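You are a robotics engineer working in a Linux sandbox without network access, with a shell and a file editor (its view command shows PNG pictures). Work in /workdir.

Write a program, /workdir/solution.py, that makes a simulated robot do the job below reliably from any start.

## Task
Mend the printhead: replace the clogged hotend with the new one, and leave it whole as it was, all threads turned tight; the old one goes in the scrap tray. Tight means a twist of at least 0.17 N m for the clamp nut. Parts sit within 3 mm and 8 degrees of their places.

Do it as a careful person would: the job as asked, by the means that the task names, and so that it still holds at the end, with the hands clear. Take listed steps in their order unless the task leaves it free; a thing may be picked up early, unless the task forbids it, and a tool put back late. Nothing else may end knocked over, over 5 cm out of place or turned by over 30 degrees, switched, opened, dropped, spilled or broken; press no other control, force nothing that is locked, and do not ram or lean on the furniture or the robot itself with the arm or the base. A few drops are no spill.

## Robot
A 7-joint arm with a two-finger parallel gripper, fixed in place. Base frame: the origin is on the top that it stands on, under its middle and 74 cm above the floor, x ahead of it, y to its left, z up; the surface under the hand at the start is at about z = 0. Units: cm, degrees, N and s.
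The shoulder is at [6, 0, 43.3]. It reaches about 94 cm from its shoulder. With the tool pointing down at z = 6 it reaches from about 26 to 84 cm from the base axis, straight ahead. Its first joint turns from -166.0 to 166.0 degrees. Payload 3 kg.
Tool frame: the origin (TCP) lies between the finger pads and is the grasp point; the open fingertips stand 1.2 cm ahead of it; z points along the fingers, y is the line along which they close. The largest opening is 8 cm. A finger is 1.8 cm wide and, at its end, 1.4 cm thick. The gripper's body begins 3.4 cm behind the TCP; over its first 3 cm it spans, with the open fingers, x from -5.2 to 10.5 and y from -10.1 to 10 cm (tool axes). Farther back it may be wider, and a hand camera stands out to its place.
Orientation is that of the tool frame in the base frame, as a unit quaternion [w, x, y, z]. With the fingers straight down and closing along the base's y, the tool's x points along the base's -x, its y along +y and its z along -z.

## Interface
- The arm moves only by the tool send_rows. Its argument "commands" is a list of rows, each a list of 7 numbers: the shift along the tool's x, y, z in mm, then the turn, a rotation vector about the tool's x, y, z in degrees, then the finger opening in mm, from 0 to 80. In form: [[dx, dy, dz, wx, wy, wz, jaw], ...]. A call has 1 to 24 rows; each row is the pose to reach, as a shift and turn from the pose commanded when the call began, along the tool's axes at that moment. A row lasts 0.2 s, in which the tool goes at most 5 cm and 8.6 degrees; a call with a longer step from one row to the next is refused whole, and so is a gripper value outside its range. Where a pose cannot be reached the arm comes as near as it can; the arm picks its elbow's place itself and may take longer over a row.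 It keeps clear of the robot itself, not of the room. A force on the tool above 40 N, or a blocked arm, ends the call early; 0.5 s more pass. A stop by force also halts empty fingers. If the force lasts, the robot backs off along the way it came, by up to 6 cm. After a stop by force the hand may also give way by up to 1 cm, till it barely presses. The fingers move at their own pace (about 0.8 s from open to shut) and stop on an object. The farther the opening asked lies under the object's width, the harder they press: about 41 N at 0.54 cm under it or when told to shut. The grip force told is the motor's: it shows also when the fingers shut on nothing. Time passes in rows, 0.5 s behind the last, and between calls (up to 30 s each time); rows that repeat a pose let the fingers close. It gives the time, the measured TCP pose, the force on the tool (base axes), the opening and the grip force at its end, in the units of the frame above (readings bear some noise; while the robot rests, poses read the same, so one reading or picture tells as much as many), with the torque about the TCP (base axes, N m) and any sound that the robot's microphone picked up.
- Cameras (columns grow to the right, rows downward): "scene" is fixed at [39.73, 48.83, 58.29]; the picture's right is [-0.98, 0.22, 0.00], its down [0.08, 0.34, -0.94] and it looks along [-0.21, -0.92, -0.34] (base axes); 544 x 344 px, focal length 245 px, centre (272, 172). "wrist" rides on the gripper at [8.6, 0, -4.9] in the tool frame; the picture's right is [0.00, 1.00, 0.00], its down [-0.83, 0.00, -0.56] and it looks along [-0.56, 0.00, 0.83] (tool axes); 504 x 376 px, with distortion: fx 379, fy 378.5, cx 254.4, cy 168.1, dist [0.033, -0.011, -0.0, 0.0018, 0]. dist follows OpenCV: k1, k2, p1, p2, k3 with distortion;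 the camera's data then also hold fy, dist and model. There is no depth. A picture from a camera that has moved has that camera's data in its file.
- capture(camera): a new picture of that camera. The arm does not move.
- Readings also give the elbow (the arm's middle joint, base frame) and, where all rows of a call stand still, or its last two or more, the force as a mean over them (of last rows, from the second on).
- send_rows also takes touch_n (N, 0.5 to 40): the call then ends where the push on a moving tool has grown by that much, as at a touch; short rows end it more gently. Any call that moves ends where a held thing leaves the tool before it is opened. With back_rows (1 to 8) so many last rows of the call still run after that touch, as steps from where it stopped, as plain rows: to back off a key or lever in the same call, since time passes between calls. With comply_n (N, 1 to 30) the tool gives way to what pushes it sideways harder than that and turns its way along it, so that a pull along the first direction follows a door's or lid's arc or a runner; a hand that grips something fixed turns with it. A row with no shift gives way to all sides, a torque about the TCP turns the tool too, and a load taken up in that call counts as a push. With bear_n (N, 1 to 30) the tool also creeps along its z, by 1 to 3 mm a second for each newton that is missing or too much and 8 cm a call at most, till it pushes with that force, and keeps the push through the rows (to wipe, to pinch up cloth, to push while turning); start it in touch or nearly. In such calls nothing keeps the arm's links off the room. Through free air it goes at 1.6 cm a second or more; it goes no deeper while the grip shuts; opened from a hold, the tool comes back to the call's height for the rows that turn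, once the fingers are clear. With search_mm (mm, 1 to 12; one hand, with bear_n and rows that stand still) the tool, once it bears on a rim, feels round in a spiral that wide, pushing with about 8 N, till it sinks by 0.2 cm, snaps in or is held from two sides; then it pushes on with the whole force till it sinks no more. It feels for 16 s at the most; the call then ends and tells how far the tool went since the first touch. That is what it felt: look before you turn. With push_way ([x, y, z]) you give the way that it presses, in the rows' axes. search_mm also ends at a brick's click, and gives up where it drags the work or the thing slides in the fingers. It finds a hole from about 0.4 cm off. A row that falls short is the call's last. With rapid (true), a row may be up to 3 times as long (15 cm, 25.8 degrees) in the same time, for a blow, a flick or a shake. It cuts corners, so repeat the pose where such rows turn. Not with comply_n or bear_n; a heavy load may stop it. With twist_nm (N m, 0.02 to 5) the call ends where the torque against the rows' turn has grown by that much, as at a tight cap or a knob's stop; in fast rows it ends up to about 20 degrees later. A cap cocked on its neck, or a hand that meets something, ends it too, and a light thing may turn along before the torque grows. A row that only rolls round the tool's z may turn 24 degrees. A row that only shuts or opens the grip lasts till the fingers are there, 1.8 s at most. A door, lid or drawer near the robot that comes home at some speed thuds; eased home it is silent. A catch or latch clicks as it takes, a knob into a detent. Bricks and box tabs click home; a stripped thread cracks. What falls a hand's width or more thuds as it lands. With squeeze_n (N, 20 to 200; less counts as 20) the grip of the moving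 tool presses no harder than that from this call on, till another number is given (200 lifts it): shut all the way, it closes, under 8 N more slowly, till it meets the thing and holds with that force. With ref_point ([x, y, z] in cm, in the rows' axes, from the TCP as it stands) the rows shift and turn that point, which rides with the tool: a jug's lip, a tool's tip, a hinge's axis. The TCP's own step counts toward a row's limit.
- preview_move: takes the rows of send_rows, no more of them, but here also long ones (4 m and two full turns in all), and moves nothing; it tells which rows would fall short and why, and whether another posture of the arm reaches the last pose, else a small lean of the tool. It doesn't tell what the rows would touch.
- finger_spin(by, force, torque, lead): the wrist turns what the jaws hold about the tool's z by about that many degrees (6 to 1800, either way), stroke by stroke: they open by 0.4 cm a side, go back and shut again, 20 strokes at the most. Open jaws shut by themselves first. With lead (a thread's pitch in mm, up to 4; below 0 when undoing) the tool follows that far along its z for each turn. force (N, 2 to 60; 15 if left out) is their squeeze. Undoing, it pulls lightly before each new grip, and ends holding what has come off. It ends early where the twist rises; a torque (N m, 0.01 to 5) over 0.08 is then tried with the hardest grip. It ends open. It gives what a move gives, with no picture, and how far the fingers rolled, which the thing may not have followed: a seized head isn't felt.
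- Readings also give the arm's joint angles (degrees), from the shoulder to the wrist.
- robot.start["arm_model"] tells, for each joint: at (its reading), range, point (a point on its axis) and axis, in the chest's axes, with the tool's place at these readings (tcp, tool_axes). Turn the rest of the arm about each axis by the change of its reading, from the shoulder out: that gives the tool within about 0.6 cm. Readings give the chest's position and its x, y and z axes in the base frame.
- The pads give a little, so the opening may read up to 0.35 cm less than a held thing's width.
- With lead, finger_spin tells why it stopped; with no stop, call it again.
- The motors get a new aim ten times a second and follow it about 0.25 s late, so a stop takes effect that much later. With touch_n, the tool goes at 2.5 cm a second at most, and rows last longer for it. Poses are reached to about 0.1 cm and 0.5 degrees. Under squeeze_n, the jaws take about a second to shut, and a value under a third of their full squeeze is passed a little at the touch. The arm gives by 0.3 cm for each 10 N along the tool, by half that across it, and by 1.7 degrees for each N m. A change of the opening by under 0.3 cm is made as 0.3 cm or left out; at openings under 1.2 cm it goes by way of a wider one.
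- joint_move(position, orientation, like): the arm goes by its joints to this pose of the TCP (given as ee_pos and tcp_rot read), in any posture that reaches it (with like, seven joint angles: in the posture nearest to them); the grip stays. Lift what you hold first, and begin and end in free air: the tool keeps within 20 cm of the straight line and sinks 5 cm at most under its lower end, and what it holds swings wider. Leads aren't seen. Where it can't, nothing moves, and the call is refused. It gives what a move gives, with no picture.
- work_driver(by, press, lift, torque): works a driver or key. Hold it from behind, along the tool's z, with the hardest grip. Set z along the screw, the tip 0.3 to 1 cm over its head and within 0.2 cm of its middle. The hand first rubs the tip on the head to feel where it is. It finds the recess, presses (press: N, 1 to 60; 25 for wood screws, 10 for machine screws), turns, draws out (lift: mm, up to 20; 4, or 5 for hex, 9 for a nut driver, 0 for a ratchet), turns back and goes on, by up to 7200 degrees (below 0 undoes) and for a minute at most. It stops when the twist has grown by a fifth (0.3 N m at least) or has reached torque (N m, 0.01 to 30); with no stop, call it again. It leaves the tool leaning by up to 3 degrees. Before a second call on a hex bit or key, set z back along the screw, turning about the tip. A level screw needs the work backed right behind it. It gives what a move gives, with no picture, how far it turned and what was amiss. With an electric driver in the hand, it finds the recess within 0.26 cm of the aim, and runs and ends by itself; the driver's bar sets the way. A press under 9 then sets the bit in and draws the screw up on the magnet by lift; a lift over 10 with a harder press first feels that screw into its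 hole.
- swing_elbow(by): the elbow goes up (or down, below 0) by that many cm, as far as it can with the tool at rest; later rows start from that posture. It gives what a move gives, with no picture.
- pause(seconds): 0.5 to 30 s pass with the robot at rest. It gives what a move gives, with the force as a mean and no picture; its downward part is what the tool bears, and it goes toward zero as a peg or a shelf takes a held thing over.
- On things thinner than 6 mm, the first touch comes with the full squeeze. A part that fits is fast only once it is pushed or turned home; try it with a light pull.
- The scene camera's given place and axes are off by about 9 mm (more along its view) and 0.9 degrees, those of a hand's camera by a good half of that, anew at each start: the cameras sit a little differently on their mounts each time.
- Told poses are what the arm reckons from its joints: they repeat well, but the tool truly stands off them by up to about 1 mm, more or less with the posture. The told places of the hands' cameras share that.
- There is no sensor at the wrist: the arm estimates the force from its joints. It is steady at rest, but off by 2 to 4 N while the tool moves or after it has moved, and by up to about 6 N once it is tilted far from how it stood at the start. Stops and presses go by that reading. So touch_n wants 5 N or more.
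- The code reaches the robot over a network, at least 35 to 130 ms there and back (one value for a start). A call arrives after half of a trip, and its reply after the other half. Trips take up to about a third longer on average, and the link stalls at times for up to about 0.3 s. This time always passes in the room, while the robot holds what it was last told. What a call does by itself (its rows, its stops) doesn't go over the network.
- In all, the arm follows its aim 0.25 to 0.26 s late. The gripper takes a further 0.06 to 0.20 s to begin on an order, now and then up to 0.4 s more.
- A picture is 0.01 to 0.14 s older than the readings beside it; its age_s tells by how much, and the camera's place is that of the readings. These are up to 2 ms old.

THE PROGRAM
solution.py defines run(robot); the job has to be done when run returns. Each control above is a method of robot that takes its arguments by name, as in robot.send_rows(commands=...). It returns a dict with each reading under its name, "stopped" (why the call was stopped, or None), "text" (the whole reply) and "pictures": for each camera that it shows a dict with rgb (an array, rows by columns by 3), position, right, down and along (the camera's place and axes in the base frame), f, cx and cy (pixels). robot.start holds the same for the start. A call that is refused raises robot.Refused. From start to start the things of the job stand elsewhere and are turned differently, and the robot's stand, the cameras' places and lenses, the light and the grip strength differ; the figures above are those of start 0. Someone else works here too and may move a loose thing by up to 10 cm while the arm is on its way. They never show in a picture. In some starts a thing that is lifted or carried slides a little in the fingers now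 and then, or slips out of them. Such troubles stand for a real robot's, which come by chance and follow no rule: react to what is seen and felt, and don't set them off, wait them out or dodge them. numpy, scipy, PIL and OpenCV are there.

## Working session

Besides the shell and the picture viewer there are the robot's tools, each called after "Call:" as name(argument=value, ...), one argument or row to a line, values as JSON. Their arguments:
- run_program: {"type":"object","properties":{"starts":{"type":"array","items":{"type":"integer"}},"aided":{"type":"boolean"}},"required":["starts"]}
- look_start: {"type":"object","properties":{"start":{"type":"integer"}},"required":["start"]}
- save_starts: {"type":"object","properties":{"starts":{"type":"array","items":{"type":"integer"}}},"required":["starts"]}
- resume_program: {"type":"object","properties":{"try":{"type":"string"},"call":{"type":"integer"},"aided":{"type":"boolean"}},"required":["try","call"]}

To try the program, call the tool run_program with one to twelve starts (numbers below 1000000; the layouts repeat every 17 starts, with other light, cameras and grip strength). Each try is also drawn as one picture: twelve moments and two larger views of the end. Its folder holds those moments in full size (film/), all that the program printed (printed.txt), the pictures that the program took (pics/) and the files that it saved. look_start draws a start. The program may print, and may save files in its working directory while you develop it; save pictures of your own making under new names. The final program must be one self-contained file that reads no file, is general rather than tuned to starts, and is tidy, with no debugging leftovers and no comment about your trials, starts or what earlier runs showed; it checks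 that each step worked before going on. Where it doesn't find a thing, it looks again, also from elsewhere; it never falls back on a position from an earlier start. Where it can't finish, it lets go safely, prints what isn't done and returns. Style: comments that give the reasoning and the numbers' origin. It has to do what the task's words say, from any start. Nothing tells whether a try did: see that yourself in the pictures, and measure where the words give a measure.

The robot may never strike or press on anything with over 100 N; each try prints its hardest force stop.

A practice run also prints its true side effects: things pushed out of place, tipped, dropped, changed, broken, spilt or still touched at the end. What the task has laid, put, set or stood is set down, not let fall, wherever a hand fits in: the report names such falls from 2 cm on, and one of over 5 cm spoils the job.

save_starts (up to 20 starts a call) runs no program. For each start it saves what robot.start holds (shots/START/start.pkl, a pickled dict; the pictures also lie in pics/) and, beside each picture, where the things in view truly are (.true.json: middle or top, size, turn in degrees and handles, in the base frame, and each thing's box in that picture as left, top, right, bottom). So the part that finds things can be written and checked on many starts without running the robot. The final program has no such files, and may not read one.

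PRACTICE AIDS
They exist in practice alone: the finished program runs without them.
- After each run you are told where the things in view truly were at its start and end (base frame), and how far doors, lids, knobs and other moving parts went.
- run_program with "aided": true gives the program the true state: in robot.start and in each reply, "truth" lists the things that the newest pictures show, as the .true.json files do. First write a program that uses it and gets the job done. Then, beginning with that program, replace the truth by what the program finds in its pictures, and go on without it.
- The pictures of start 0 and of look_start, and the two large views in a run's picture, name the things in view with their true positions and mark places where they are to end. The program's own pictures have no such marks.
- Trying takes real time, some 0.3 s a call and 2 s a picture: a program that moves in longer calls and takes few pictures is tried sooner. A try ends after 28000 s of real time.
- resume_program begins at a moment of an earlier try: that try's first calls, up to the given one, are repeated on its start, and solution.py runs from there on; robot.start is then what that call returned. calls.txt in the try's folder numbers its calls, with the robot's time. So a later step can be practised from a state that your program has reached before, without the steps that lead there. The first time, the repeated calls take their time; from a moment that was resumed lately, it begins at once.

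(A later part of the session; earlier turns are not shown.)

View /workdir/runs/029_start111/film.png

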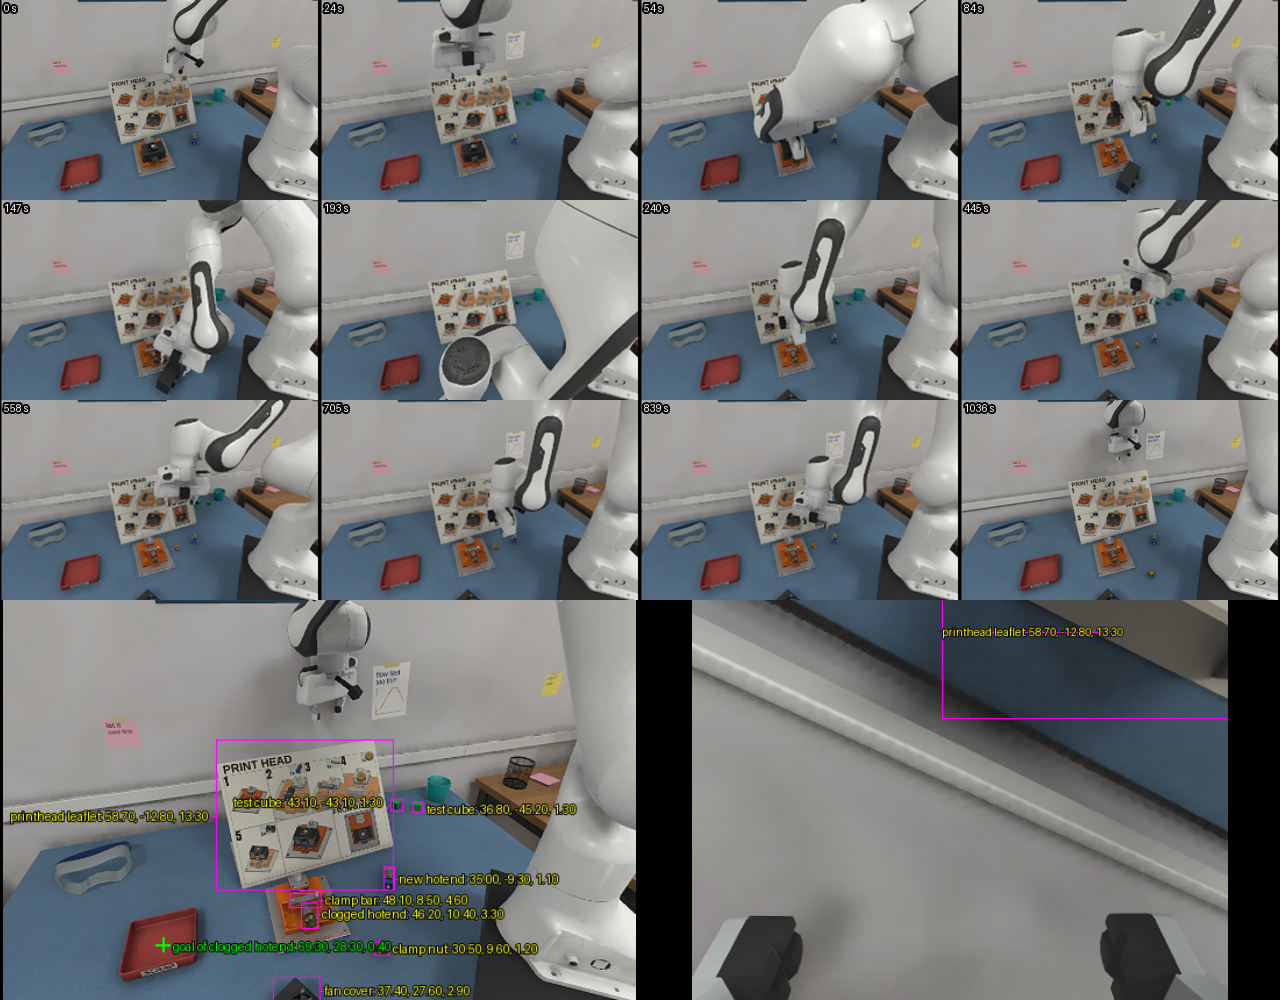

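```bash
cd /workdir/dev; wc -l p*.py; cat p1_core.py p2_things.py
```

```text
  181 p1_core.py
   96 p2_things.py
  329 p3_view.py
  172 p4_arm.py
   76 p5_bench.py
  360 p6_job.py
  507 p7_job.py
   11 probe.py
 1732 total
from collections import namedtuple
from contextlib import suppress
from functools import partial
from itertools import cycle, product

import cv2
import numpy as np
from scipy.spatial.transform import Rotation

# ------------------------------------------------------------------- poses
# A pose is a 4 x 4 matrix. Lengths are in cm and angles in degrees.

UP = np.array([0.0, 0.0, 1.0])


def pose(shift=(0, 0, 0), turn=(0, 0, 0)):
    """The pose with this shift and this rotation vector."""
    out = np.eye(4)
    out[:3, :3] = Rotation.from_rotvec(turn, degrees=True).as_matrix()
    out[:3, 3] = shift
    return out


def upright(x=0.0, y=0.0, z=0.0, yaw=0.0):
    return pose((x, y, z), (0, 0, yaw))


def raised(frame, by):
    return upright(z=by) @ frame


def inv(frame):
    return np.linalg.inv(frame)


def carry(frame, points):
    """Points given in a frame, in that frame's parent."""
    return np.asarray(points, float) @ frame[:3, :3].T + frame[:3, 3]


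def turn_of(frame):
    return Rotation.from_matrix(frame[:3, :3]).as_rotvec(degrees=True)


def yaw_of(frame):
    return np.degrees(np.arctan2(frame[1, 0], frame[0, 0]))


def slant(frame):
    return np.degrees(np.arccos(np.clip(frame[2, 2], -1, 1)))


def wrap(angle):
    return (angle + 180) % 360 - 180


def norm(vectors):
    return np.linalg.norm(vectors, axis=-1)


def unit(vectors):
    return vectors / np.maximum(norm(vectors), 1e-9)[..., None]


def ranked(choices):
    """The things of these (cost, thing) pairs, the cheapest first."""
    return [thing for _, thing in sorted(choices, key=lambda choice: choice[0])]


# ------------------------------------------------------------------ shapes


class Prism:
    """A convex solid: an outline (anticlockwise) drawn from `low` to `high` along its z.

    `colour` names the colour class of its skin, if it has a dependable one.
    `weight` tells how much its edges count; with 0 it only hides other things.
    """

    def __init__(self, outline, low, high, colour=None, frame=np.eye(4), taper=1.0, weight=1.0):
        outline = np.asarray(outline, float)
        middle = outline.mean(0)
        self.foot = carry(frame, np.c_[outline, np.full(len(outline), low)])
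        self.top = carry(frame, np.c_[middle + taper * (outline - middle), np.full(len(outline), high)])
        self.corners = np.vstack([self.foot, self.top])
        self.sides = unit(np.cross(np.roll(self.foot, -1, 0) - self.foot, self.top - self.foot))
        self.axis = frame[:3, 2]
        self.normals = np.vstack([self.sides, self.axis, -self.axis])
        self.offsets = (self.normals * np.vstack([self.foot, self.top[0], self.foot[0]])).sum(1)
        self.colour, self.weight = colour, weight

    def edges(self):
        """Each edge as start, end and the normals of the two faces that meet in it."""
        for i in range(len(self.foot)):
            yield self.foot[i - 1], self.foot[i], self.sides[i - 1], -self.axis
            yield self.top[i - 1], self.top[i], self.sides[i - 1], self.axis
            yield self.foot[i], self.top[i], self.sides[i - 1], self.sides[i]

    def skin(self, count, rng):
        """Points spread evenly over the faces, with the faces' normals."""
        after = np.roll(np.arange(len(self.foot)), -1)
        foot, top, n = self.foot, self.top, len(self.foot)
        corners = np.concatenate([
            np.stack([foot, foot[after], top], 1), np.stack([top, foot[after], top[after]], 1),
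            np.stack([top, top[after], np.tile(top.mean(0), (n, 1))], 1),
            np.stack([foot, foot[after], np.tile(foot.mean(0), (n, 1))], 1)])
        normals = np.vstack([self.sides, self.sides, np.tile(self.axis, (n, 1)), np.tile(-self.axis, (n, 1))])
        area = norm(np.cross(corners[:, 1] - corners[:, 0], corners[:, 2] - corners[:, 0])) / 2
        pick = rng.choice(len(area), int(count * area.sum()) + 1, p=area / area.sum())
        mix = rng.dirichlet(np.ones(3), len(pick))
        return (corners[pick] * mix[..., None]).sum(1), normals[pick]

    def depth(self, points):
        """How deep the points lie within it; below 0 they are outside."""
        return (self.offsets - points @ self.normals.T).min(1)

    def hides(self, points, eye):
        """Which points it hides from the eye. It is shrunk by 0.3 mm, so as to spare its own rim."""
        inside = (self.offsets - 0.03)[:, None] - self.normals @ points.T
        rate = self.normals @ (eye - points).T + 1e-9
        reach = inside / rate  # The share of the way to the eye at which each face is passed.
        return np.where(rate < 0, reach, 0).max(0) < np.where(rate > 0, reach, 1).min(0)


def ring(radius, x=0.0, y=0.0, corners=28):
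    angle = np.arange(corners) * 2 * np.pi / corners
    return np.c_[x + radius * np.cos(angle), y + radius * np.sin(angle)]


def oblong(x0, x1, y0, y1):
    (x0, x1), (y0, y1) = sorted((x0, x1)), sorted((y0, y1))
    return [(x0, y0), (x1, y0), (x1, y1), (x0, y1)]


class Shape:
    """A thing's looks: convex solids, and marks (outline, frame) drawn on the face that the frame's z stands on.

    Edges are kept as points, `spacing` apart; there are none within a `gap`, which is a solid too.
    """

    def __init__(self, solids, marks=(), spacing=0.2, gap=None):
        self.solids = solids
        edges = [(*edge, solid.weight) for solid in solids if solid.weight for edge in solid.edges()]
        for outline, frame in marks:
            line, face = carry(frame, np.c_[outline, np.zeros(len(outline))]), frame[:3, 2]
            edges += [(line[i - 1], line[i], face, face, 1.0) for i in range(len(line))]
        rows = []
        for start, end, one, other, weight in edges:
            count = max(1, round(norm(end - start) / spacing))
            # The facets of a round side make no crease; they show only as the outline.
            crease = one is other or one @ other < 0.8
            rows += [np.r_[start + (end - start) * (k + 0.5) / count, unit(end - start), one, other, crease, weight]
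                     for k in range(count)]
        rows = np.array(rows).reshape(-1, 14)
        if gap:
            rows = rows[gap.depth(rows[:, :3]) < 0]
        self.points, self.ways, self.one, self.other = (rows[:, k:k + 3] for k in (0, 3, 6, 9))
        self.crease, self.weights = rows[:, 12] > 0, rows[:, 13]
        self.corners = np.vstack([solid.corners for solid in solids])
        self.middle, self.size = (self.corners.min(0) + self.corners.max(0)) / 2, norm(np.ptp(self.corners, axis=0))
        self.centres = np.array([solid.corners.mean(0) for solid in solids])
        self.radii = np.array([norm(solid.corners - solid.corners.mean(0)).max() for solid in solids])
        rng = np.random.default_rng(0)
        patches = [(*solid.skin(0.4 / spacing ** 2, rng), solid.colour) for solid in solids if solid.colour]
        self.skin = np.vstack([points for points, _, _ in patches] + [np.empty((0, 3))])
        self.skin_normals = np.vstack([normals for _, normals, _ in patches] + [np.empty((0, 3))])
        self.skin_colours = np.array([colour for points, _, colour in patches for _ in points])

    def depth(self, place, points):
        local = carry(inv(place), points)
        return np.max([solid.depth(local) for solid in self.solids], axis=0)

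    def hides(self, place, points, eye):
        """Which points it hides from the eye. Only solids whose surrounding ball is in the way are asked."""
        local, eye = carry(inv(place), points), carry(inv(place), eye)
        to_balls = self.centres - eye
        near = (to_balls ** 2).sum(1)[:, None] - (to_balls @ unit(local - eye).T) ** 2 < self.radii[:, None] ** 2
        hidden = np.zeros(len(points), bool)
        for k in np.flatnonzero(near.any(1)):
            hidden[near[k]] |= self.solids[k].hides(local[near[k]], eye)
        return hidden


# ------------------------------------------------------------------ things
# All sizes were measured on the parts, in close pictures from several sides. Each frame has its origin
# under the part's middle, so that a part rests on the bench at z = 0. In the head's frame the nozzle
# points along -y and the motor stands at +y.

ALONG_Y = pose(turn=(-90, 0, 0))
BOTH = (-1, 1)


def head_parts():
    w, c = 2.083, 1.59
    motor = np.array([(c, -w), (w, -c), (w, c), (c, w), (-c, w), (-w, c), (-w, -c), (-c, -w)]) + (0, 7.095)
    solids = [Prism(oblong(-7.47, 7.47, -6.98, 10.47), 0, 0.55, "grey"),  # plate
              Prism(oblong(-5.34, 5.34, -3.54, 9.33), 0.55, 2.09, "orange"),  # carriage
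              Prism(oblong(-1.54, 1.54, -4.58, -3.54), 0.55, 2.09, "orange"),  # rest for the heater block
              Prism(motor, 2.2, 4.42), Prism(ring(0.806, 0, 7.095), 4.42, 6.2, weight=0),
              Prism(ring(0.3, 2.6, 1, 12), 4.1, 6.2), Prism(ring(0.3, -2.6, 1, 12), 4.1, 5.3)]  # stud, post
    for s in BOTH:
        solids += [Prism(oblong(s * 1.31, s * 3.68, 0.3, 1.69), 2.2, 4.1, "orange"),  # pillar
                   Prism(oblong(s * 4.65, s * 5.3, -2.9, 2.9), 2.2, 3.1, "orange", weight=0)]  # guides for the cover
        solids += [Prism(oblong(s * 3.0, s * 4.6, t * 2.85, t * 3.4), 2.2, 3.1, "orange", weight=0) for t in BOTH]
    marks = [(ring(0.806), upright(0, 7.095, 6.2))]
    marks += [(ring(0.232, corners=12), upright(s * 1.548, 7.095 + t * 1.548, 4.42)) for s in BOTH for t in BOTH]
    marks += [(ring(0.157, corners=8), upright(s * 6.6, y, 0.81)) for s in BOTH for y in (-6.0, 9.48)]
    return solids, marks


def cover_parts(z=0.0):
    screws = [(s * 1.602, t * 1.602) for s in BOTH for t in BOTH]
    solids = [Prism(oblong(-4.58, 4.58, -2.76, 2.76), z, z + 4.89, "black"),
              Prism(ring(1.95), z + 4.89, z + 5.72, weight=0)]  # fan
    solids += [Prism(ring(0.33, x, y, 8), z + 4.89, z + 5.9, weight=0) for x, y in screws]
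    marks = [(ring(0.773), upright(z=z + 5.74))] + [(ring(0.264, corners=12), upright(*at, z + 5.92)) for at in screws]
    # The open underside, and the notch and vents in the wall on the nozzle's side, tell how it lies after a fall.
    front = pose((0, -2.76, z), (90, 0, 0))
    marks += [(oblong(-4.32, 4.32, -2.5, 2.5), pose((0, 0, z), (180, 0, 0))), (oblong(-1.3, 1.3, 0, 2.6), front)]
    marks += [(oblong(s * 1.95, s * 4.05, 1.38 + 0.61 * k, 1.63 + 0.61 * k), front) for s in BOTH for k in (0, 2, 4)]
    return solids, marks


def hotend_solids(block):
    """Nozzle, heater block, neck, fins, collar, groove and collar, one after the other along y.

    The fins count for little: they blur into one from afar, and match one pitch off nearly as well.
    """
    def piece(outline, start, end, colour=None, **more):
        return Prism(outline, start, end, colour, upright(z=1.1) @ ALONG_Y, **more)

    return [piece(ring(0.06, corners=12), -3.34, -2.84, taper=6.4), piece(ring(0.386, corners=12), -2.84, -2.53),
            piece(oblong(-1.054, 1.054, -1.054, 1.054), -2.53, -1.39, block),
            piece(ring(0.2, corners=12), -1.39, -0.769), piece(ring(0.6), -0.769, 1.93, weight=0),
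            *(piece(ring(1.047, corners=20), -0.769 + 0.321 * k, -0.641 + 0.321 * k, "grey", weight=0.2)
              for k in range(9)),
            piece(ring(0.806), 1.93, 2.338), piece(ring(0.606), 2.338, 2.923), piece(ring(0.806), 2.923, 3.262)]


def tray_parts():
    """Only its outline counts, round the rim and round the foot: the inner edges are red on red."""
    def rim(x, y, cut=0.5):
        half = np.array([(x - cut, -y), (x, cut - y), (x, y - cut), (x - cut, y)])
        return np.vstack([half, -half])

    solids = [Prism(oblong(-5.8, 5.8, -5.3, 5.3), 0, 0.4, "red", weight=0)]
    for s in BOTH:
        solids += [Prism(oblong(-6.3, 6.3, s * 5.3, s * 5.8), 0, 2.6, "red", weight=0),
                   Prism(oblong(s * 5.8, s * 6.3, -5.3, 5.3), 0, 2.6, "red", weight=0)]
    return solids, [(rim(6.3, 5.8), upright(z=2.6)), (rim(6.08, 5.58), upright())]


def fingers(opening):
    """The fingers in the tool's frame, drawn a little large: they serve to leave out what they hide."""
    gap = opening / 2
    return Shape([Prism(oblong(-x, x, s * (gap + inner), s * (gap + outer)), -3.4, tip, weight=0)
                  for s in BOTH for x, inner, outer, tip in ((1.0, -0.05, 1.6, 1.3), (1.2, 0.5, 2.3, 0.2))])


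HEAD, COVER, NUT, BAR, OLD, NEW, TRAY = ("printhead", "fan cover", "clamp nut", "clamp bar",
                                         "clogged hotend", "new hotend", "scrap tray")
SHAPES = {
    HEAD: Shape(*head_parts(), spacing=0.4),
    COVER: Shape(*cover_parts(), spacing=0.3, gap=Prism(oblong(-1.3, 1.3, -3, -2), -0.1, 0.1)),  # The notch is open.
    NUT: Shape([Prism(ring(1.224, corners=40), 0.39, 1.39, "brass"), Prism(ring(0.6), 0, 0.39)],
               [(ring(0.319), upright(z=1.4)), (ring(0.319), pose(turn=(180, 0, 0)))], 0.15),
    BAR: Shape([Prism(oblong(-1.87, 1.87, -0.634, 0.634), 0, 1, "grey")]
               + [Prism(ring(0.762, s * 2.6), 0, 1) for s in BOTH],
               [(ring(0.452, s * 2.6), face) for s in BOTH for face in (upright(z=1), pose(turn=(180, 0, 0)))], 0.15),
    OLD: Shape(hotend_solids("burnt"), spacing=0.15),
    NEW: Shape(hotend_solids("sock"), spacing=0.15),
    TRAY: Shape(*tray_parts(), spacing=0.4),
}
SHUT_HEAD = Shape(*(a + b for a, b in zip(head_parts(), cover_parts(2.2))), spacing=0.4)
# Where the parts sit in the head. A hotend's groove, 2.63 from its middle, lies between the pillars.
SEATS = {COVER: upright(0, 0, 2.2), NUT: upright(2.6, 1, 5.1), BAR: upright(0, 1, 4.1),
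         OLD: upright(0, -1.67, 2.2), NEW: upright(0, -1.67, 2.2)}
```

```bash
cd /workdir/dev; cat p3_view.py p4_arm.py
```

```text
# ---------------------------------------------------------------- pictures


class Mount:
    """A camera's pose on what carries it, and how unsure that is (shift in cm, turn in degrees)."""

    def __init__(self, frame, doubt=np.zeros(6)):
        self.frame, self.doubt = frame, np.asarray(doubt, float)


def camera_pose(picture):
    axes = np.column_stack([picture["right"], picture["down"], picture["along"]])
    return pose(picture["position"], Rotation.from_matrix(axes).as_rotvec(degrees=True))


def thinned(index, most):
    return index if len(index) <= most else np.random.default_rng(0).choice(index, most, replace=False)


def blurred(mask, width):
    return cv2.blur(mask.astype(np.float32), (int(width) + 1,) * 2)


def colour_classes(rgb):
    """Masks of the colours that the things have.

    Hue and saturation are used, since shade and brightness vary widely; the bounds lie about midway
    between the things' own values. Black is told against the bench, which fills most of a picture.
    """
    smooth = cv2.GaussianBlur(rgb.astype(np.float32) / 255, (0, 0), 1.0)
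    hue, rich, light = cv2.split(cv2.cvtColor(smooth, cv2.COLOR_RGB2HSV))
    blue = (hue > 185) & (hue < 240)
    bench = blue & (rich > 0.16) & (rich < 0.62)
    usual = np.median(light[bench]) if bench.any() else np.median(light)
    hue = wrap(hue)
    return {"bench": bench & (light > 0.3 * usual),
            "sock": blue & (rich > 0.6),
            "orange": (hue > 12) & (hue < 30) & (rich > 0.55),
            "brass": (hue > 30) & (hue < 65) & (rich > 0.4),
            "red": (np.abs(hue) < 12) & (rich > 0.4),
            "grey": (rich < 0.25) & (light > 0.35 * usual),
            "burnt": ~blue & (rich < 0.6),
            "black": (light < 0.65 * usual) & (rich < 0.45)}


class View:
    """One picture, with where it was taken from."""

    def __init__(self, picture, carrier, mount, opening=None):
        self.carrier, self.mount = carrier, mount
        self.fingers = [] if opening is None else [(fingers(opening), carrier)]
        self.focal = np.array([picture["f"], picture.get("fy") or picture["f"]], float)
        self.centre = np.array([picture["cx"], picture["cy"]], float)
        self.dist = np.zeros(5) if picture.get("dist") is None else np.asarray(picture["dist"], float)
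        self.size = np.array(picture["rgb"].shape[1::-1])
        self.colours = colour_classes(picture["rgb"])
        # The square root evens out the grain, and the edges' contrast, between light and shade.
        self.tones = cv2.GaussianBlur(16 * np.sqrt(picture["rgb"].astype(np.float32)), (0, 0), 0.7)

    @property
    def camera(self):
        return self.carrier @ self.mount.frame

    def project(self, points, margin=0):
        """The points' pixels, and which of them lie in the picture."""
        local = carry(inv(self.camera), points)
        ahead = local[..., 2] > 1
        x, y = (np.clip(local[..., k] / np.where(ahead, local[..., 2], 1), -2, 2) for k in (0, 1))
        k1, k2, p1, p2, k3 = self.dist
        r2 = np.minimum(x * x + y * y, 2)  # Far outside the picture the polynomial would fold back.
        gain = 1 + r2 * (k1 + r2 * (k2 + r2 * k3))
        pixels = np.stack([x * gain + 2 * p1 * x * y + p2 * (r2 + 2 * x * x),
                           y * gain + 2 * p2 * x * y + p1 * (r2 + 2 * y * y)], -1) * self.focal + self.centre
        return pixels, ahead & np.all((pixels >= margin) & (pixels <= self.size - 1 - margin), -1)

    def read(self, image, pixels):
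        column, row = (np.clip(np.rint(pixels[..., k]), 0, self.size[k] - 1).astype(int) for k in (0, 1))
        return image[row, column]

    def shows(self, points, screens):
        """Which points are in the picture and behind neither a finger nor one of the (shape, place) screens."""
        shown = self.project(points, margin=4)[1]
        for shape, place in list(screens) + self.fingers:
            shown[shown] = ~shape.hides(place, points[shown], self.camera[:3, 3])
        return shown

    def edges_of(self, shape, place, screens, most=2000):
        """The indices of the shape's edge points that should show: its outline and its creases."""
        sight = unit(carry(inv(place), self.camera[:3, 3]) - shape.points)
        one, other = (sight * shape.one).sum(1), (sight * shape.other).sum(1)
        # Marks on a face that is seen edge-on would merely borrow the outline.
        index = thinned(np.flatnonzero((one * other < 0) | (shape.crease & (one + other > 0.3))), most)
        return index[self.shows(carry(place, shape.points[index]), [(shape, place), *screens])]

    def skin_of(self, shape, place, screens, most=2000):
        sight = carry(inv(place), self.camera[:3, 3]) - shape.skin
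        index = thinned(np.flatnonzero((unit(sight) * shape.skin_normals).sum(1) > 0.15), most)
        return index[self.shows(carry(place, shape.skin[index]), [(shape, place), *screens])]

    def trace(self, shape, place, index):
        """Pixels of these edge points, and the edges' normals in the picture."""
        pixels = self.project(carry(place, shape.points[index]))[0]
        way = unit(self.project(carry(place, shape.points[index] + 0.01 * shape.ways[index]))[0] - pixels)
        return pixels, np.stack([-way[..., 1], way[..., 0]], -1)

    def nearest_edges(self, pixels, normals, reach):
        """How far along each normal the picture has an edge (px), and how clear that is (0 to 1)."""
        steps = np.arange(-reach - 1, reach + 1.01, 0.5)
        line = pixels[:, None] + normals[:, None] * steps[:, None]
        along = np.c_[normals[:, 1], -normals[:, 0]][:, None]
        # Three lines side by side: an edge that runs the expected way adds up, grain and knurls don't.
        tones = sum(cv2.remap(self.tones, (line + k * along).astype(np.float32), None, cv2.INTER_LINEAR,
                              borderMode=cv2.BORDER_REPLICATE) for k in (-1.2, 0, 1.2)) / 3
        slope, steps = norm(tones[:, 2:] - tones[:, :-2]), steps[1:-1]
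        inner = slope[:, 1:-1]
        peak = (inner >= slope[:, :-2]) & (inner > slope[:, 2:])
        merit = np.where(peak, np.minimum(inner, 30) * np.exp(-0.5 * (steps[1:-1] / reach) ** 2), 0)
        row, best = np.arange(len(pixels)), merit.argmax(1) + 1
        before, at, after = (slope[row, best + k] for k in (-1, 0, 1))
        offset = steps[best] + np.clip(0.25 * (before - after) / np.minimum(before - 2 * at + after, -1e-6), -1, 1)
        # Grain makes slopes of up to 4 tones a pixel; 20 is a plain edge.
        return offset, np.where(merit.max(1) > 0, np.clip((at - 4) / 16, 0, 1), 0)

    def support(self, shape, place, screens):
        """For each edge point that should show, how well it does (0 to 1); and the points' weights."""
        index = self.edges_of(shape, place, screens)
        if len(index) < 15:
            return np.zeros(1), np.ones(1)
        offset, clear = self.nearest_edges(*self.trace(shape, place, index), 3)
        return np.minimum(2 * clear, 1) * np.exp(-0.5 * (offset / 1.2) ** 2), shape.weights[index]

    def scorer(self, shape, screens, blur):
        """A function that scores a thing, turned one way, at many spots near each other: the same edges show at all.

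        The edges' directions are kept as a blurred field of (cos 2a, sin 2a), in which clutter cancels out.
        """
        gx, gy = (cv2.Sobel(self.tones, cv2.CV_32F, *order, scale=0.125) for order in ((1, 0), (0, 1)))
        field = np.dstack([(gx * gx - gy * gy).sum(2), 2 * (gx * gy).sum(2)])
        field = blur * cv2.GaussianBlur(field / (norm(field)[..., None] + 60), (0, 0), blur)
        colours = {name: cv2.GaussianBlur(self.colours[name].astype(np.float32), (0, 0), blur / 2)
                   for name in np.unique(shape.skin_colours)}

        def score(spots, turned):
            place = pose(np.median(spots, axis=0)) @ turned
            edges, skin = self.edges_of(shape, place, screens, 200), self.skin_of(shape, place, screens, 120)
            if len(edges) < 20 or len(skin) < 8:
                return np.zeros(len(spots))
            nx, ny = self.trace(shape, place, edges)[1].T
            found = self.read(field, self.project(spots[:, None] + carry(turned, shape.points[edges]))[0])
            total = (found * np.c_[nx * nx - ny * ny, 2 * nx * ny]).sum((1, 2)) / max(len(edges), 50)
            pixels = self.project(spots[:, None] + carry(turned, shape.skin[skin]))[0]
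            for name, mask in colours.items():
                own = shape.skin_colours[skin] == name
                total += self.read(mask, pixels[:, own]).sum(1) / max(own.sum(), 1) / len(colours)
            return total

        return score

    def expected(self, screens):
        """For each colour, where these things should show it. The higher solid is drawn over the lower one."""
        solids = [(carry(place, solid.corners), solid.colour) for shape, place in screens for solid in shape.solids]
        names, image = [None, *self.colours], np.full(self.size[::-1], 255, np.uint8)
        for corners, colour in sorted(solids, key=lambda solid: solid[0][:, 2].max()):
            pixels, inside = self.project(corners)
            if inside.any():
                cv2.fillConvexPoly(image, cv2.convexHull(np.rint(pixels).astype(np.int32)), names.index(colour))
        return {name: blurred(image == k, 4) > 0 for k, name in enumerate(names)}

    def discount(self, screens):
        """Marks what the known things don't explain as strange; what they do explain counts half for another thing."""
        expected = self.expected([*screens, *self.fingers])
        plain = self.colours["bench"] | self.colours["orange"] | self.colours["red"]
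        known = np.any([expected[name] & mask for name, mask in self.colours.items()], axis=0)
        unsure = expected[None] | expected["black"]  # Steel and the cover's sheen come in many shades.
        self.strange = cv2.medianBlur(np.uint8(~(plain | known | unsure)), 5)
        for name in ("grey", "burnt", "black"):
            self.colours[name] = self.colours[name] * np.where(known | unsure, 0.5, 1) * (name == "black" or ~plain)


def fit(views, shape, place, doubt, screens=(), reaches=(6, 4, 2.5, 1.5), calibrate=False):
    """Moves a shape till its edges lie on those in the pictures; returns the new place.

    `doubt` tells how far the place may be off, as shift and turn in the shape's own axes (0 holds it).
    Edges are looked for within each of the `reaches` (px) in turn. With `calibrate` the camera's mount is
    moved too. The steps are Gauss-Newton's, with little weight on stray matches.
    """
    mount = views[0].mount
    doubt = np.r_[doubt, mount.doubt if calibrate else np.zeros(6)]
    free = doubt > 0
    stiffness, gone = np.diag(doubt[free] ** -2.0), np.zeros(free.sum())
    for reach in reaches:
        slopes, offsets, weights = [], [], []
        for view in views:
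            index = view.edges_of(shape, place, screens)
            if len(index) < 6:
                continue
            pixels, normals = view.trace(shape, place, index)
            offset, clear = view.nearest_edges(pixels, normals, reach)
            to_camera = inv(view.camera) @ place
            seen = carry(to_camera, shape.points[index])
            pull = normals * view.focal / seen[:, 2:]
            pull = np.c_[pull, -(pull * seen[:, :2]).sum(1) / seen[:, 2]]
            own = pull @ to_camera[:3, :3]
            slopes.append(np.c_[own, np.radians(np.cross(shape.points[index], own)),
                                -pull, -np.radians(np.cross(seen, pull))][:, free])
            offsets.append(offset)
            weights.append(0.3 * clear * shape.weights[index])  # Neighbours err alike, so each is good to 2 px only.
        if not slopes:
            break
        slope, offset, weight = np.vstack(slopes), np.concatenate(offsets), np.concatenate(weights)
        step = np.zeros(len(gone))
        for slack in (1.0, 0.6, 0.35, 0.35, 0.35, 0.35):
            trust = weight / (1 + ((offset - slope @ step) / (slack * reach)) ** 2)
            step = np.linalg.solve(slope.T @ (slope * trust[:, None]) + stiffness,
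                                   slope.T @ (trust * offset) - stiffness @ gone)
        gone += step
        change = np.zeros(12)
        change[free] = step
        place = place @ pose(change[:3], change[3:6])
        mount.frame = mount.frame @ pose(change[6:9], change[9:])
    return place


def agreement(view, shape, place, screens=()):
    """How well the picture bears a thing out, from 0 to 1: the shares of its edges and of its colours found."""
    support, weights = view.support(shape, place, screens)
    index = view.skin_of(shape, place, screens)
    pixels, names = view.project(carry(place, shape.skin[index]))[0], shape.skin_colours[index]
    shares = [view.read(view.colours[name], pixels[names == name]).mean() for name in np.unique(names)]
    return np.average(support, weights=weights), np.mean(shares) if shares else 0.0


def sunk(shape, place, screens):
    """The share of a thing's edges that would lie over 3 mm deep in the bench or in other things."""
    points = carry(place, shape.points[::3])
    return np.mean(np.max([-points[:, 2], *(other.depth(at, points) for other, at in screens)], axis=0) > 0.3)


def evidence(views, shape, place, screens):
    """The edge points found, less those missed. Unlike a share, this grows with each further feature that shows."""
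    return sum((support - 0.3) @ weights for support, weights in (view.support(shape, place, screens) for view in views))


def grid(middle, radius, step):
    """Spots on the bench within a radius of a point, and their indices on a square grid."""
    count = int(radius / step)
    cells = np.mgrid[-count:count + 1, -count:count + 1].reshape(2, -1).T
    cells = cells[norm(cells) <= count + 0.5]
    return np.c_[middle[:2] + cells * step, np.zeros(len(cells))], cells + count


def level(points):
    return np.zeros(points.shape[:-1])


def search(views, shape, middle, radius, turns, screens=(), ground=level):
    """Likely places of a thing that rests on the ground within a radius of a point, in one of these turns.

    A grid of places is scored by colours and by the edges' directions; the eight best are returned. The grid's
    step is a sixteenth of the thing's size, from where `fit` finds the rest of the way.
    """
    step = shape.size / 16
    spots, cells = grid(middle, radius, step)
    centres, scorers, hits = spots + UP * (ground(spots) + shape.middle[2])[:, None], [], np.zeros(len(spots))
    for view in views:
        pixels, keep = view.project(centres)
        if keep.any():
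            scale = view.focal[0] / np.median(norm(centres[keep] - view.camera[:3, 3]))
            scorers.append(view.scorer(shape, screens, max(1.0, 0.5 * step * scale)))
            for name in np.unique(shape.skin_colours):  # Only spots with all of the thing's colours nearby are scored.
                keep &= view.read(blurred(view.colours[name], 0.8 * shape.size * scale), pixels) > 0.008
            hits += keep
    keep = hits >= max(len(scorers) - 1, 1)
    tiles, spots, scored = cells[keep] // 12, spots[keep], []
    for tile, turn in product(np.unique(tiles, axis=0), turns):
        turned = turn @ pose(-shape.middle)
        group = spots[(tiles == tile).all(1)]
        outline = carry(turned, shape.points[thinned(np.arange(len(shape.points)), 150)])
        group[:, 2] = (ground(group[:, None] + outline) - outline[:, 2]).max(1)
        score = sum(scorer(group, turned) for scorer in scorers)
        scored += [(-score[k], pose(group[k]) @ turned) for k in np.argsort(-score)[:2] if score[k] > 0]
    best = []
    for place in ranked(scored):
        if len(best) < 8 and all(norm(carry(place, shape.middle) - carry(other, shape.middle)) > 2.5 * step
                                 or norm(turn_of(inv(other) @ place)) > 25 for other in best):
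            best.append(place)
    return best


def strange_spots(views, shape, middle, radius, ground):
    """The two spots where all views best show something of about the thing's size that the known things don't explain."""
    spots, _ = grid(middle, radius, shape.size / 16)
    spots[:, 2] = ground(spots) + shape.middle[2]
    score = np.zeros(len(spots))
    for view in views:
        pixels, inside = view.project(spots)
        size = shape.size * view.focal[0] / norm(middle - view.camera[:3, 3])
        score += inside * view.read(blurred(view.strange, size / 2) - 2 * blurred(view.strange, 2 * size), pixels)
    for _ in range(2):
        if score.max() > 0.2:
            yield (spot := spots[score.argmax()])
            score[norm((spots - spot)[:, :2]) < shape.size / 2] = 0


def best_fit(views, shape, guesses, doubt, screens=(), reaches=(8, 5, 3, 2, 1.5)):
    """The (merit, place) of the best fit from these guesses; the merit runs from 0 to 1.

    A fit can stick at a neighbouring edge, so the best one is tried again from around where it ended.
    """
    def judged(guess, reaches):
        place = fit(views, shape, guess, doubt, screens, reaches)
        edges, colours = np.array([agreement(view, shape, place, screens) for view in views]).T
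        possible = max(1 - 4 * sunk(shape, place, screens), 0) if screens else 1
        return possible * np.mean(edges * (0.2 + 0.8 * colours)), place

    best = max((judged(guess, reaches) for guess in guesses), key=lambda entry: entry[0], default=(0.0, None))
    if best[0] < 0.1:
        return best
    nudge = np.minimum(doubt, [0.2, 0.3, 0.2, 5, 5, 5])  # A hotend's fins repeat every 0.32 cm along y.
    for _ in range(3):
        moves = [sign * nudge * axis for axis in np.eye(6)[nudge > 0.1] for sign in (-1, 1)]
        other = max((judged(best[1] @ pose(move[:3], move[3:]), (4, 2.5, 1.5, 1.5)) for move in moves),
                    key=lambda entry: entry[0], default=best)
        if other[0] < best[0] + 0.01:
            break
        best = other
    return best


# --------------------------------------------------------------------- arm

DOWN = pose(turn=(180, 0, 0))  # The fingers straight down, the tool's x along the base's x.
SHOULDER = np.array([6.0, 0.0, 43.3])
TOUCH = 6  # N. The force reading is off by up to 4 N in motion, so a touch can't be told by less.


class Trouble(Exception):
    """A step did not work."""


class OutOfReach(Trouble):
    """The arm came only part of the way."""


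class Slipped(Trouble):
    """The held thing is no longer between the fingers."""


def azimuth(point):
    return np.degrees(np.arctan2(point[1] - SHOULDER[1], point[0] - SHOULDER[0]))


def split(tool):
    """A tool pose as its heading (about the vertical) and the tilt that is left, a rotation vector."""
    _, _, z, w = Rotation.from_matrix((tool @ DOWN)[:3, :3]).as_quat()
    heading = np.degrees(2 * np.arctan2(z, w))
    return heading, turn_of(upright(yaw=-heading) @ tool @ DOWN)


def wrist_roll(tool):
    """How far the last joint is from the middle of its range (-45, give or take 164) for a tool that points down."""
    return wrap(225 + azimuth(tool[:3, 3]) - split(tool)[0])


def reachable(tool, spare=0.0):
    """Pointing down, the arm reaches from 26 cm off the base's axis to 78 cm off the shoulder's.

    The outer bound is set by the wrist, some 26 cm behind the fingers, so a lean gains reach.
    This is a first, rough test; the robot's preview has the last word.
    """
    wrist = carry(tool, (0, 0, -26))
    return (norm(tool[:2, 3]) > 27 + spare and norm((wrist - SHOULDER)[:2]) < 75 - spare
            and abs(wrist_roll(tool)) < 158 - spare)


class Arm:
    """Moves in base axes. Every call is reckoned from the measured pose, so errors don't add up."""

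    def __init__(self, robot):
        self.robot = robot
        self.width = None  # Of the held thing.
        self.heard = ""  # All sounds since this was last emptied.
        self.jaw = float(np.clip(robot.start["opening"], 0, 8))
        self.note(robot.start)

    def note(self, reply):
        x, y, z, w = np.roll(reply["tcp_rot"], -1)
        self.pose = pose(reply["ee_pos"], Rotation.from_quat([x, y, z, w]).as_rotvec(degrees=True))
        self.push = reply["contact_force"][2]  # How hard the tool bears down.
        self.opening = reply["opening"]
        _, _, upper_arm, _, forearm, wrist, roll = reply["joint angles"]
        self.twisted = abs(upper_arm) > 70 or abs(forearm) > 100 or wrist < -10  # In the plain posture: 0, 0 and about 45.
        self.roll = roll + 45
        self.stopped = reply["stopped"] or ""
        self.heard += str(reply.get("heard") or "")
        if self.width and (self.opening < self.width - 0.5 or "left the tool" in self.stopped):
            self.width = None
            raise Slipped("it slipped out of the fingers")
        return reply

    def way_to(self, goal, count):
        """Evenly spaced poses up to the goal, round the shoulder, with the last joint kept within its range."""
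        def polar(tool, roll):
            turn, (heading, tilt) = azimuth(tool[:3, 3]), split(tool)
            tilt = carry(upright(yaw=heading - turn), tilt)  # As the arm sees it: an outward lean stays outward.
            return np.r_[norm((tool[:3, 3] - SHOULDER)[:2]), turn, tool[2, 3], 225 - roll, tilt]

        start = polar(self.pose, self.roll + wrap(wrist_roll(self.pose) - self.roll))
        end = polar(goal, wrist_roll(goal))
        if abs(wrap(end[3] - start[3])) < 10:  # A small turn is never made the long way round.
            end[3] = start[3] + wrap(end[3] - start[3])
        return [upright(*SHOULDER[:2], 0, turn) @ pose((out, 0, z), tilt) @ upright(yaw=spin) @ DOWN
                for out, turn, z, spin, *tilt in np.linspace(start, end, count + 1)[1:]]

    def rows(self, origin, way):
        rows, last = [], np.zeros(3)
        for row in inv(origin) @ way:
            turn = turn_of(row)
            last = min(turn, turn - 360 * unit(turn), key=lambda choice: norm(choice - last))  # Goes on past 180.
            rows.append([float(v) for v in (*(10 * row[:3, 3]), *last, 10 * self.jaw)])
        return rows

    def can_reach(self, tool):
        """Asks the robot whether it could come down to this pose from above."""
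        way = [*self.way_to(raised(tool, 4), 10), tool]
        return "fall short" not in self.robot.preview_move(commands=self.rows(self.pose, way))["text"]

    def swing(self, goal):
        """Goes by the joints, high in the air, into the plain posture: the first joint faces the tool.

        In rows the arm may twist its upper arm instead, until it meets its own body or a joint's end.
        """
        count = int(abs(azimuth(goal[:3, 3]) - azimuth(self.pose[:3, 3])) / 35) + 1  # Keeps the arc near its chord.
        for tool in self.way_to(goal, count):
            like = [float(azimuth(tool[:3, 3])), 10, 0, 125, 0, 45, float(wrist_roll(tool) - 45)]
            try:
                self.note(self.robot.joint_move(position=tool[:3, 3].tolist(), like=like, orientation=np.roll(
                    Rotation.from_matrix(tool[:3, :3]).as_quat(), 1).tolist()))
            except self.robot.Refused:
                self.go(self.way_to(tool, 12))

    def follow(self, way, step=3.0, **options):
        """Goes through these poses in rows of at most `step` cm and 8 degrees. True if nothing stopped it."""
        poses, last = [], self.pose
        for tool in way:
            change = inv(last) @ tool
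            count = int(max(norm(change[:3, 3]) / step, norm(turn_of(change)) / 8)) + 1
            poses += [last @ pose(change[:3, 3] * k / count, turn_of(change) * k / count) for k in range(1, count + 1)]
            last = tool
        poses.append(last)  # One row at rest lets the tool settle before it is read.
        origin = self.pose
        for first in range(0, len(poses), 22):  # So many rows stay under half a turn.
            part = poses[first:first + 22]
            self.note(self.robot.send_rows(commands=self.rows(origin, part), **options))
            if self.stopped:
                return False
            origin = part[-1]
        return True

    def go(self, way, step=3.0):
        """Follows a way through free air and checks that the tool got there."""
        if not self.follow(way, step):
            raise Trouble(f"the arm was stopped on its way ({self.stopped})")
        miss = inv(self.pose) @ way[-1]
        if norm(miss[:3, 3]) > 1 or norm(turn_of(miss)) > 4:
            raise OutOfReach("the arm can't reach where it should go")

    def shift(self, by, step=3.0, **options):
        return self.follow([pose(by) @ self.pose], step, **options)

    def feel(self, goal, step=0.2):
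        """Goes slowly toward the goal until it touches; returns how far above the goal it ended."""
        self.follow([goal], step, touch_n=TOUCH)
        return self.pose[2, 3] - goal[2, 3]

    def feel_round(self):
        """Bears down lightly and feels round for the way in; the pictures leave an error of 1 mm or so."""
        self.note(self.robot.send_rows(commands=[[0, 0, 0, 0, 0, 0, 10 * self.jaw]] * 4, bear_n=7, search_mm=2.5))

    def set_jaw(self, opening):
        self.jaw = opening
        self.note(self.robot.send_rows(commands=[[0, 0, 0, 0, 0, 0, 10 * opening]], squeeze_n=200))

    def grip(self, width):
        """Shuts the fingers; true if they hold something of that width. The pads give by up to 0.35 cm."""
        self.set_jaw(0.0)
        self.width = width if width - 0.45 < self.opening < width + 0.3 else None
        return self.width is not None

    def release(self, opening):
        self.width = None
        self.set_jaw(opening)

    def spin(self, **options):
        """finger_spin; returns how far the fingers rolled."""
        self.width = None
        reply = self.note(self.robot.finger_spin(**options))
        self.jaw = float(np.clip(self.opening, 0, 8))
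        return abs(reply["fingers rolled"])
```

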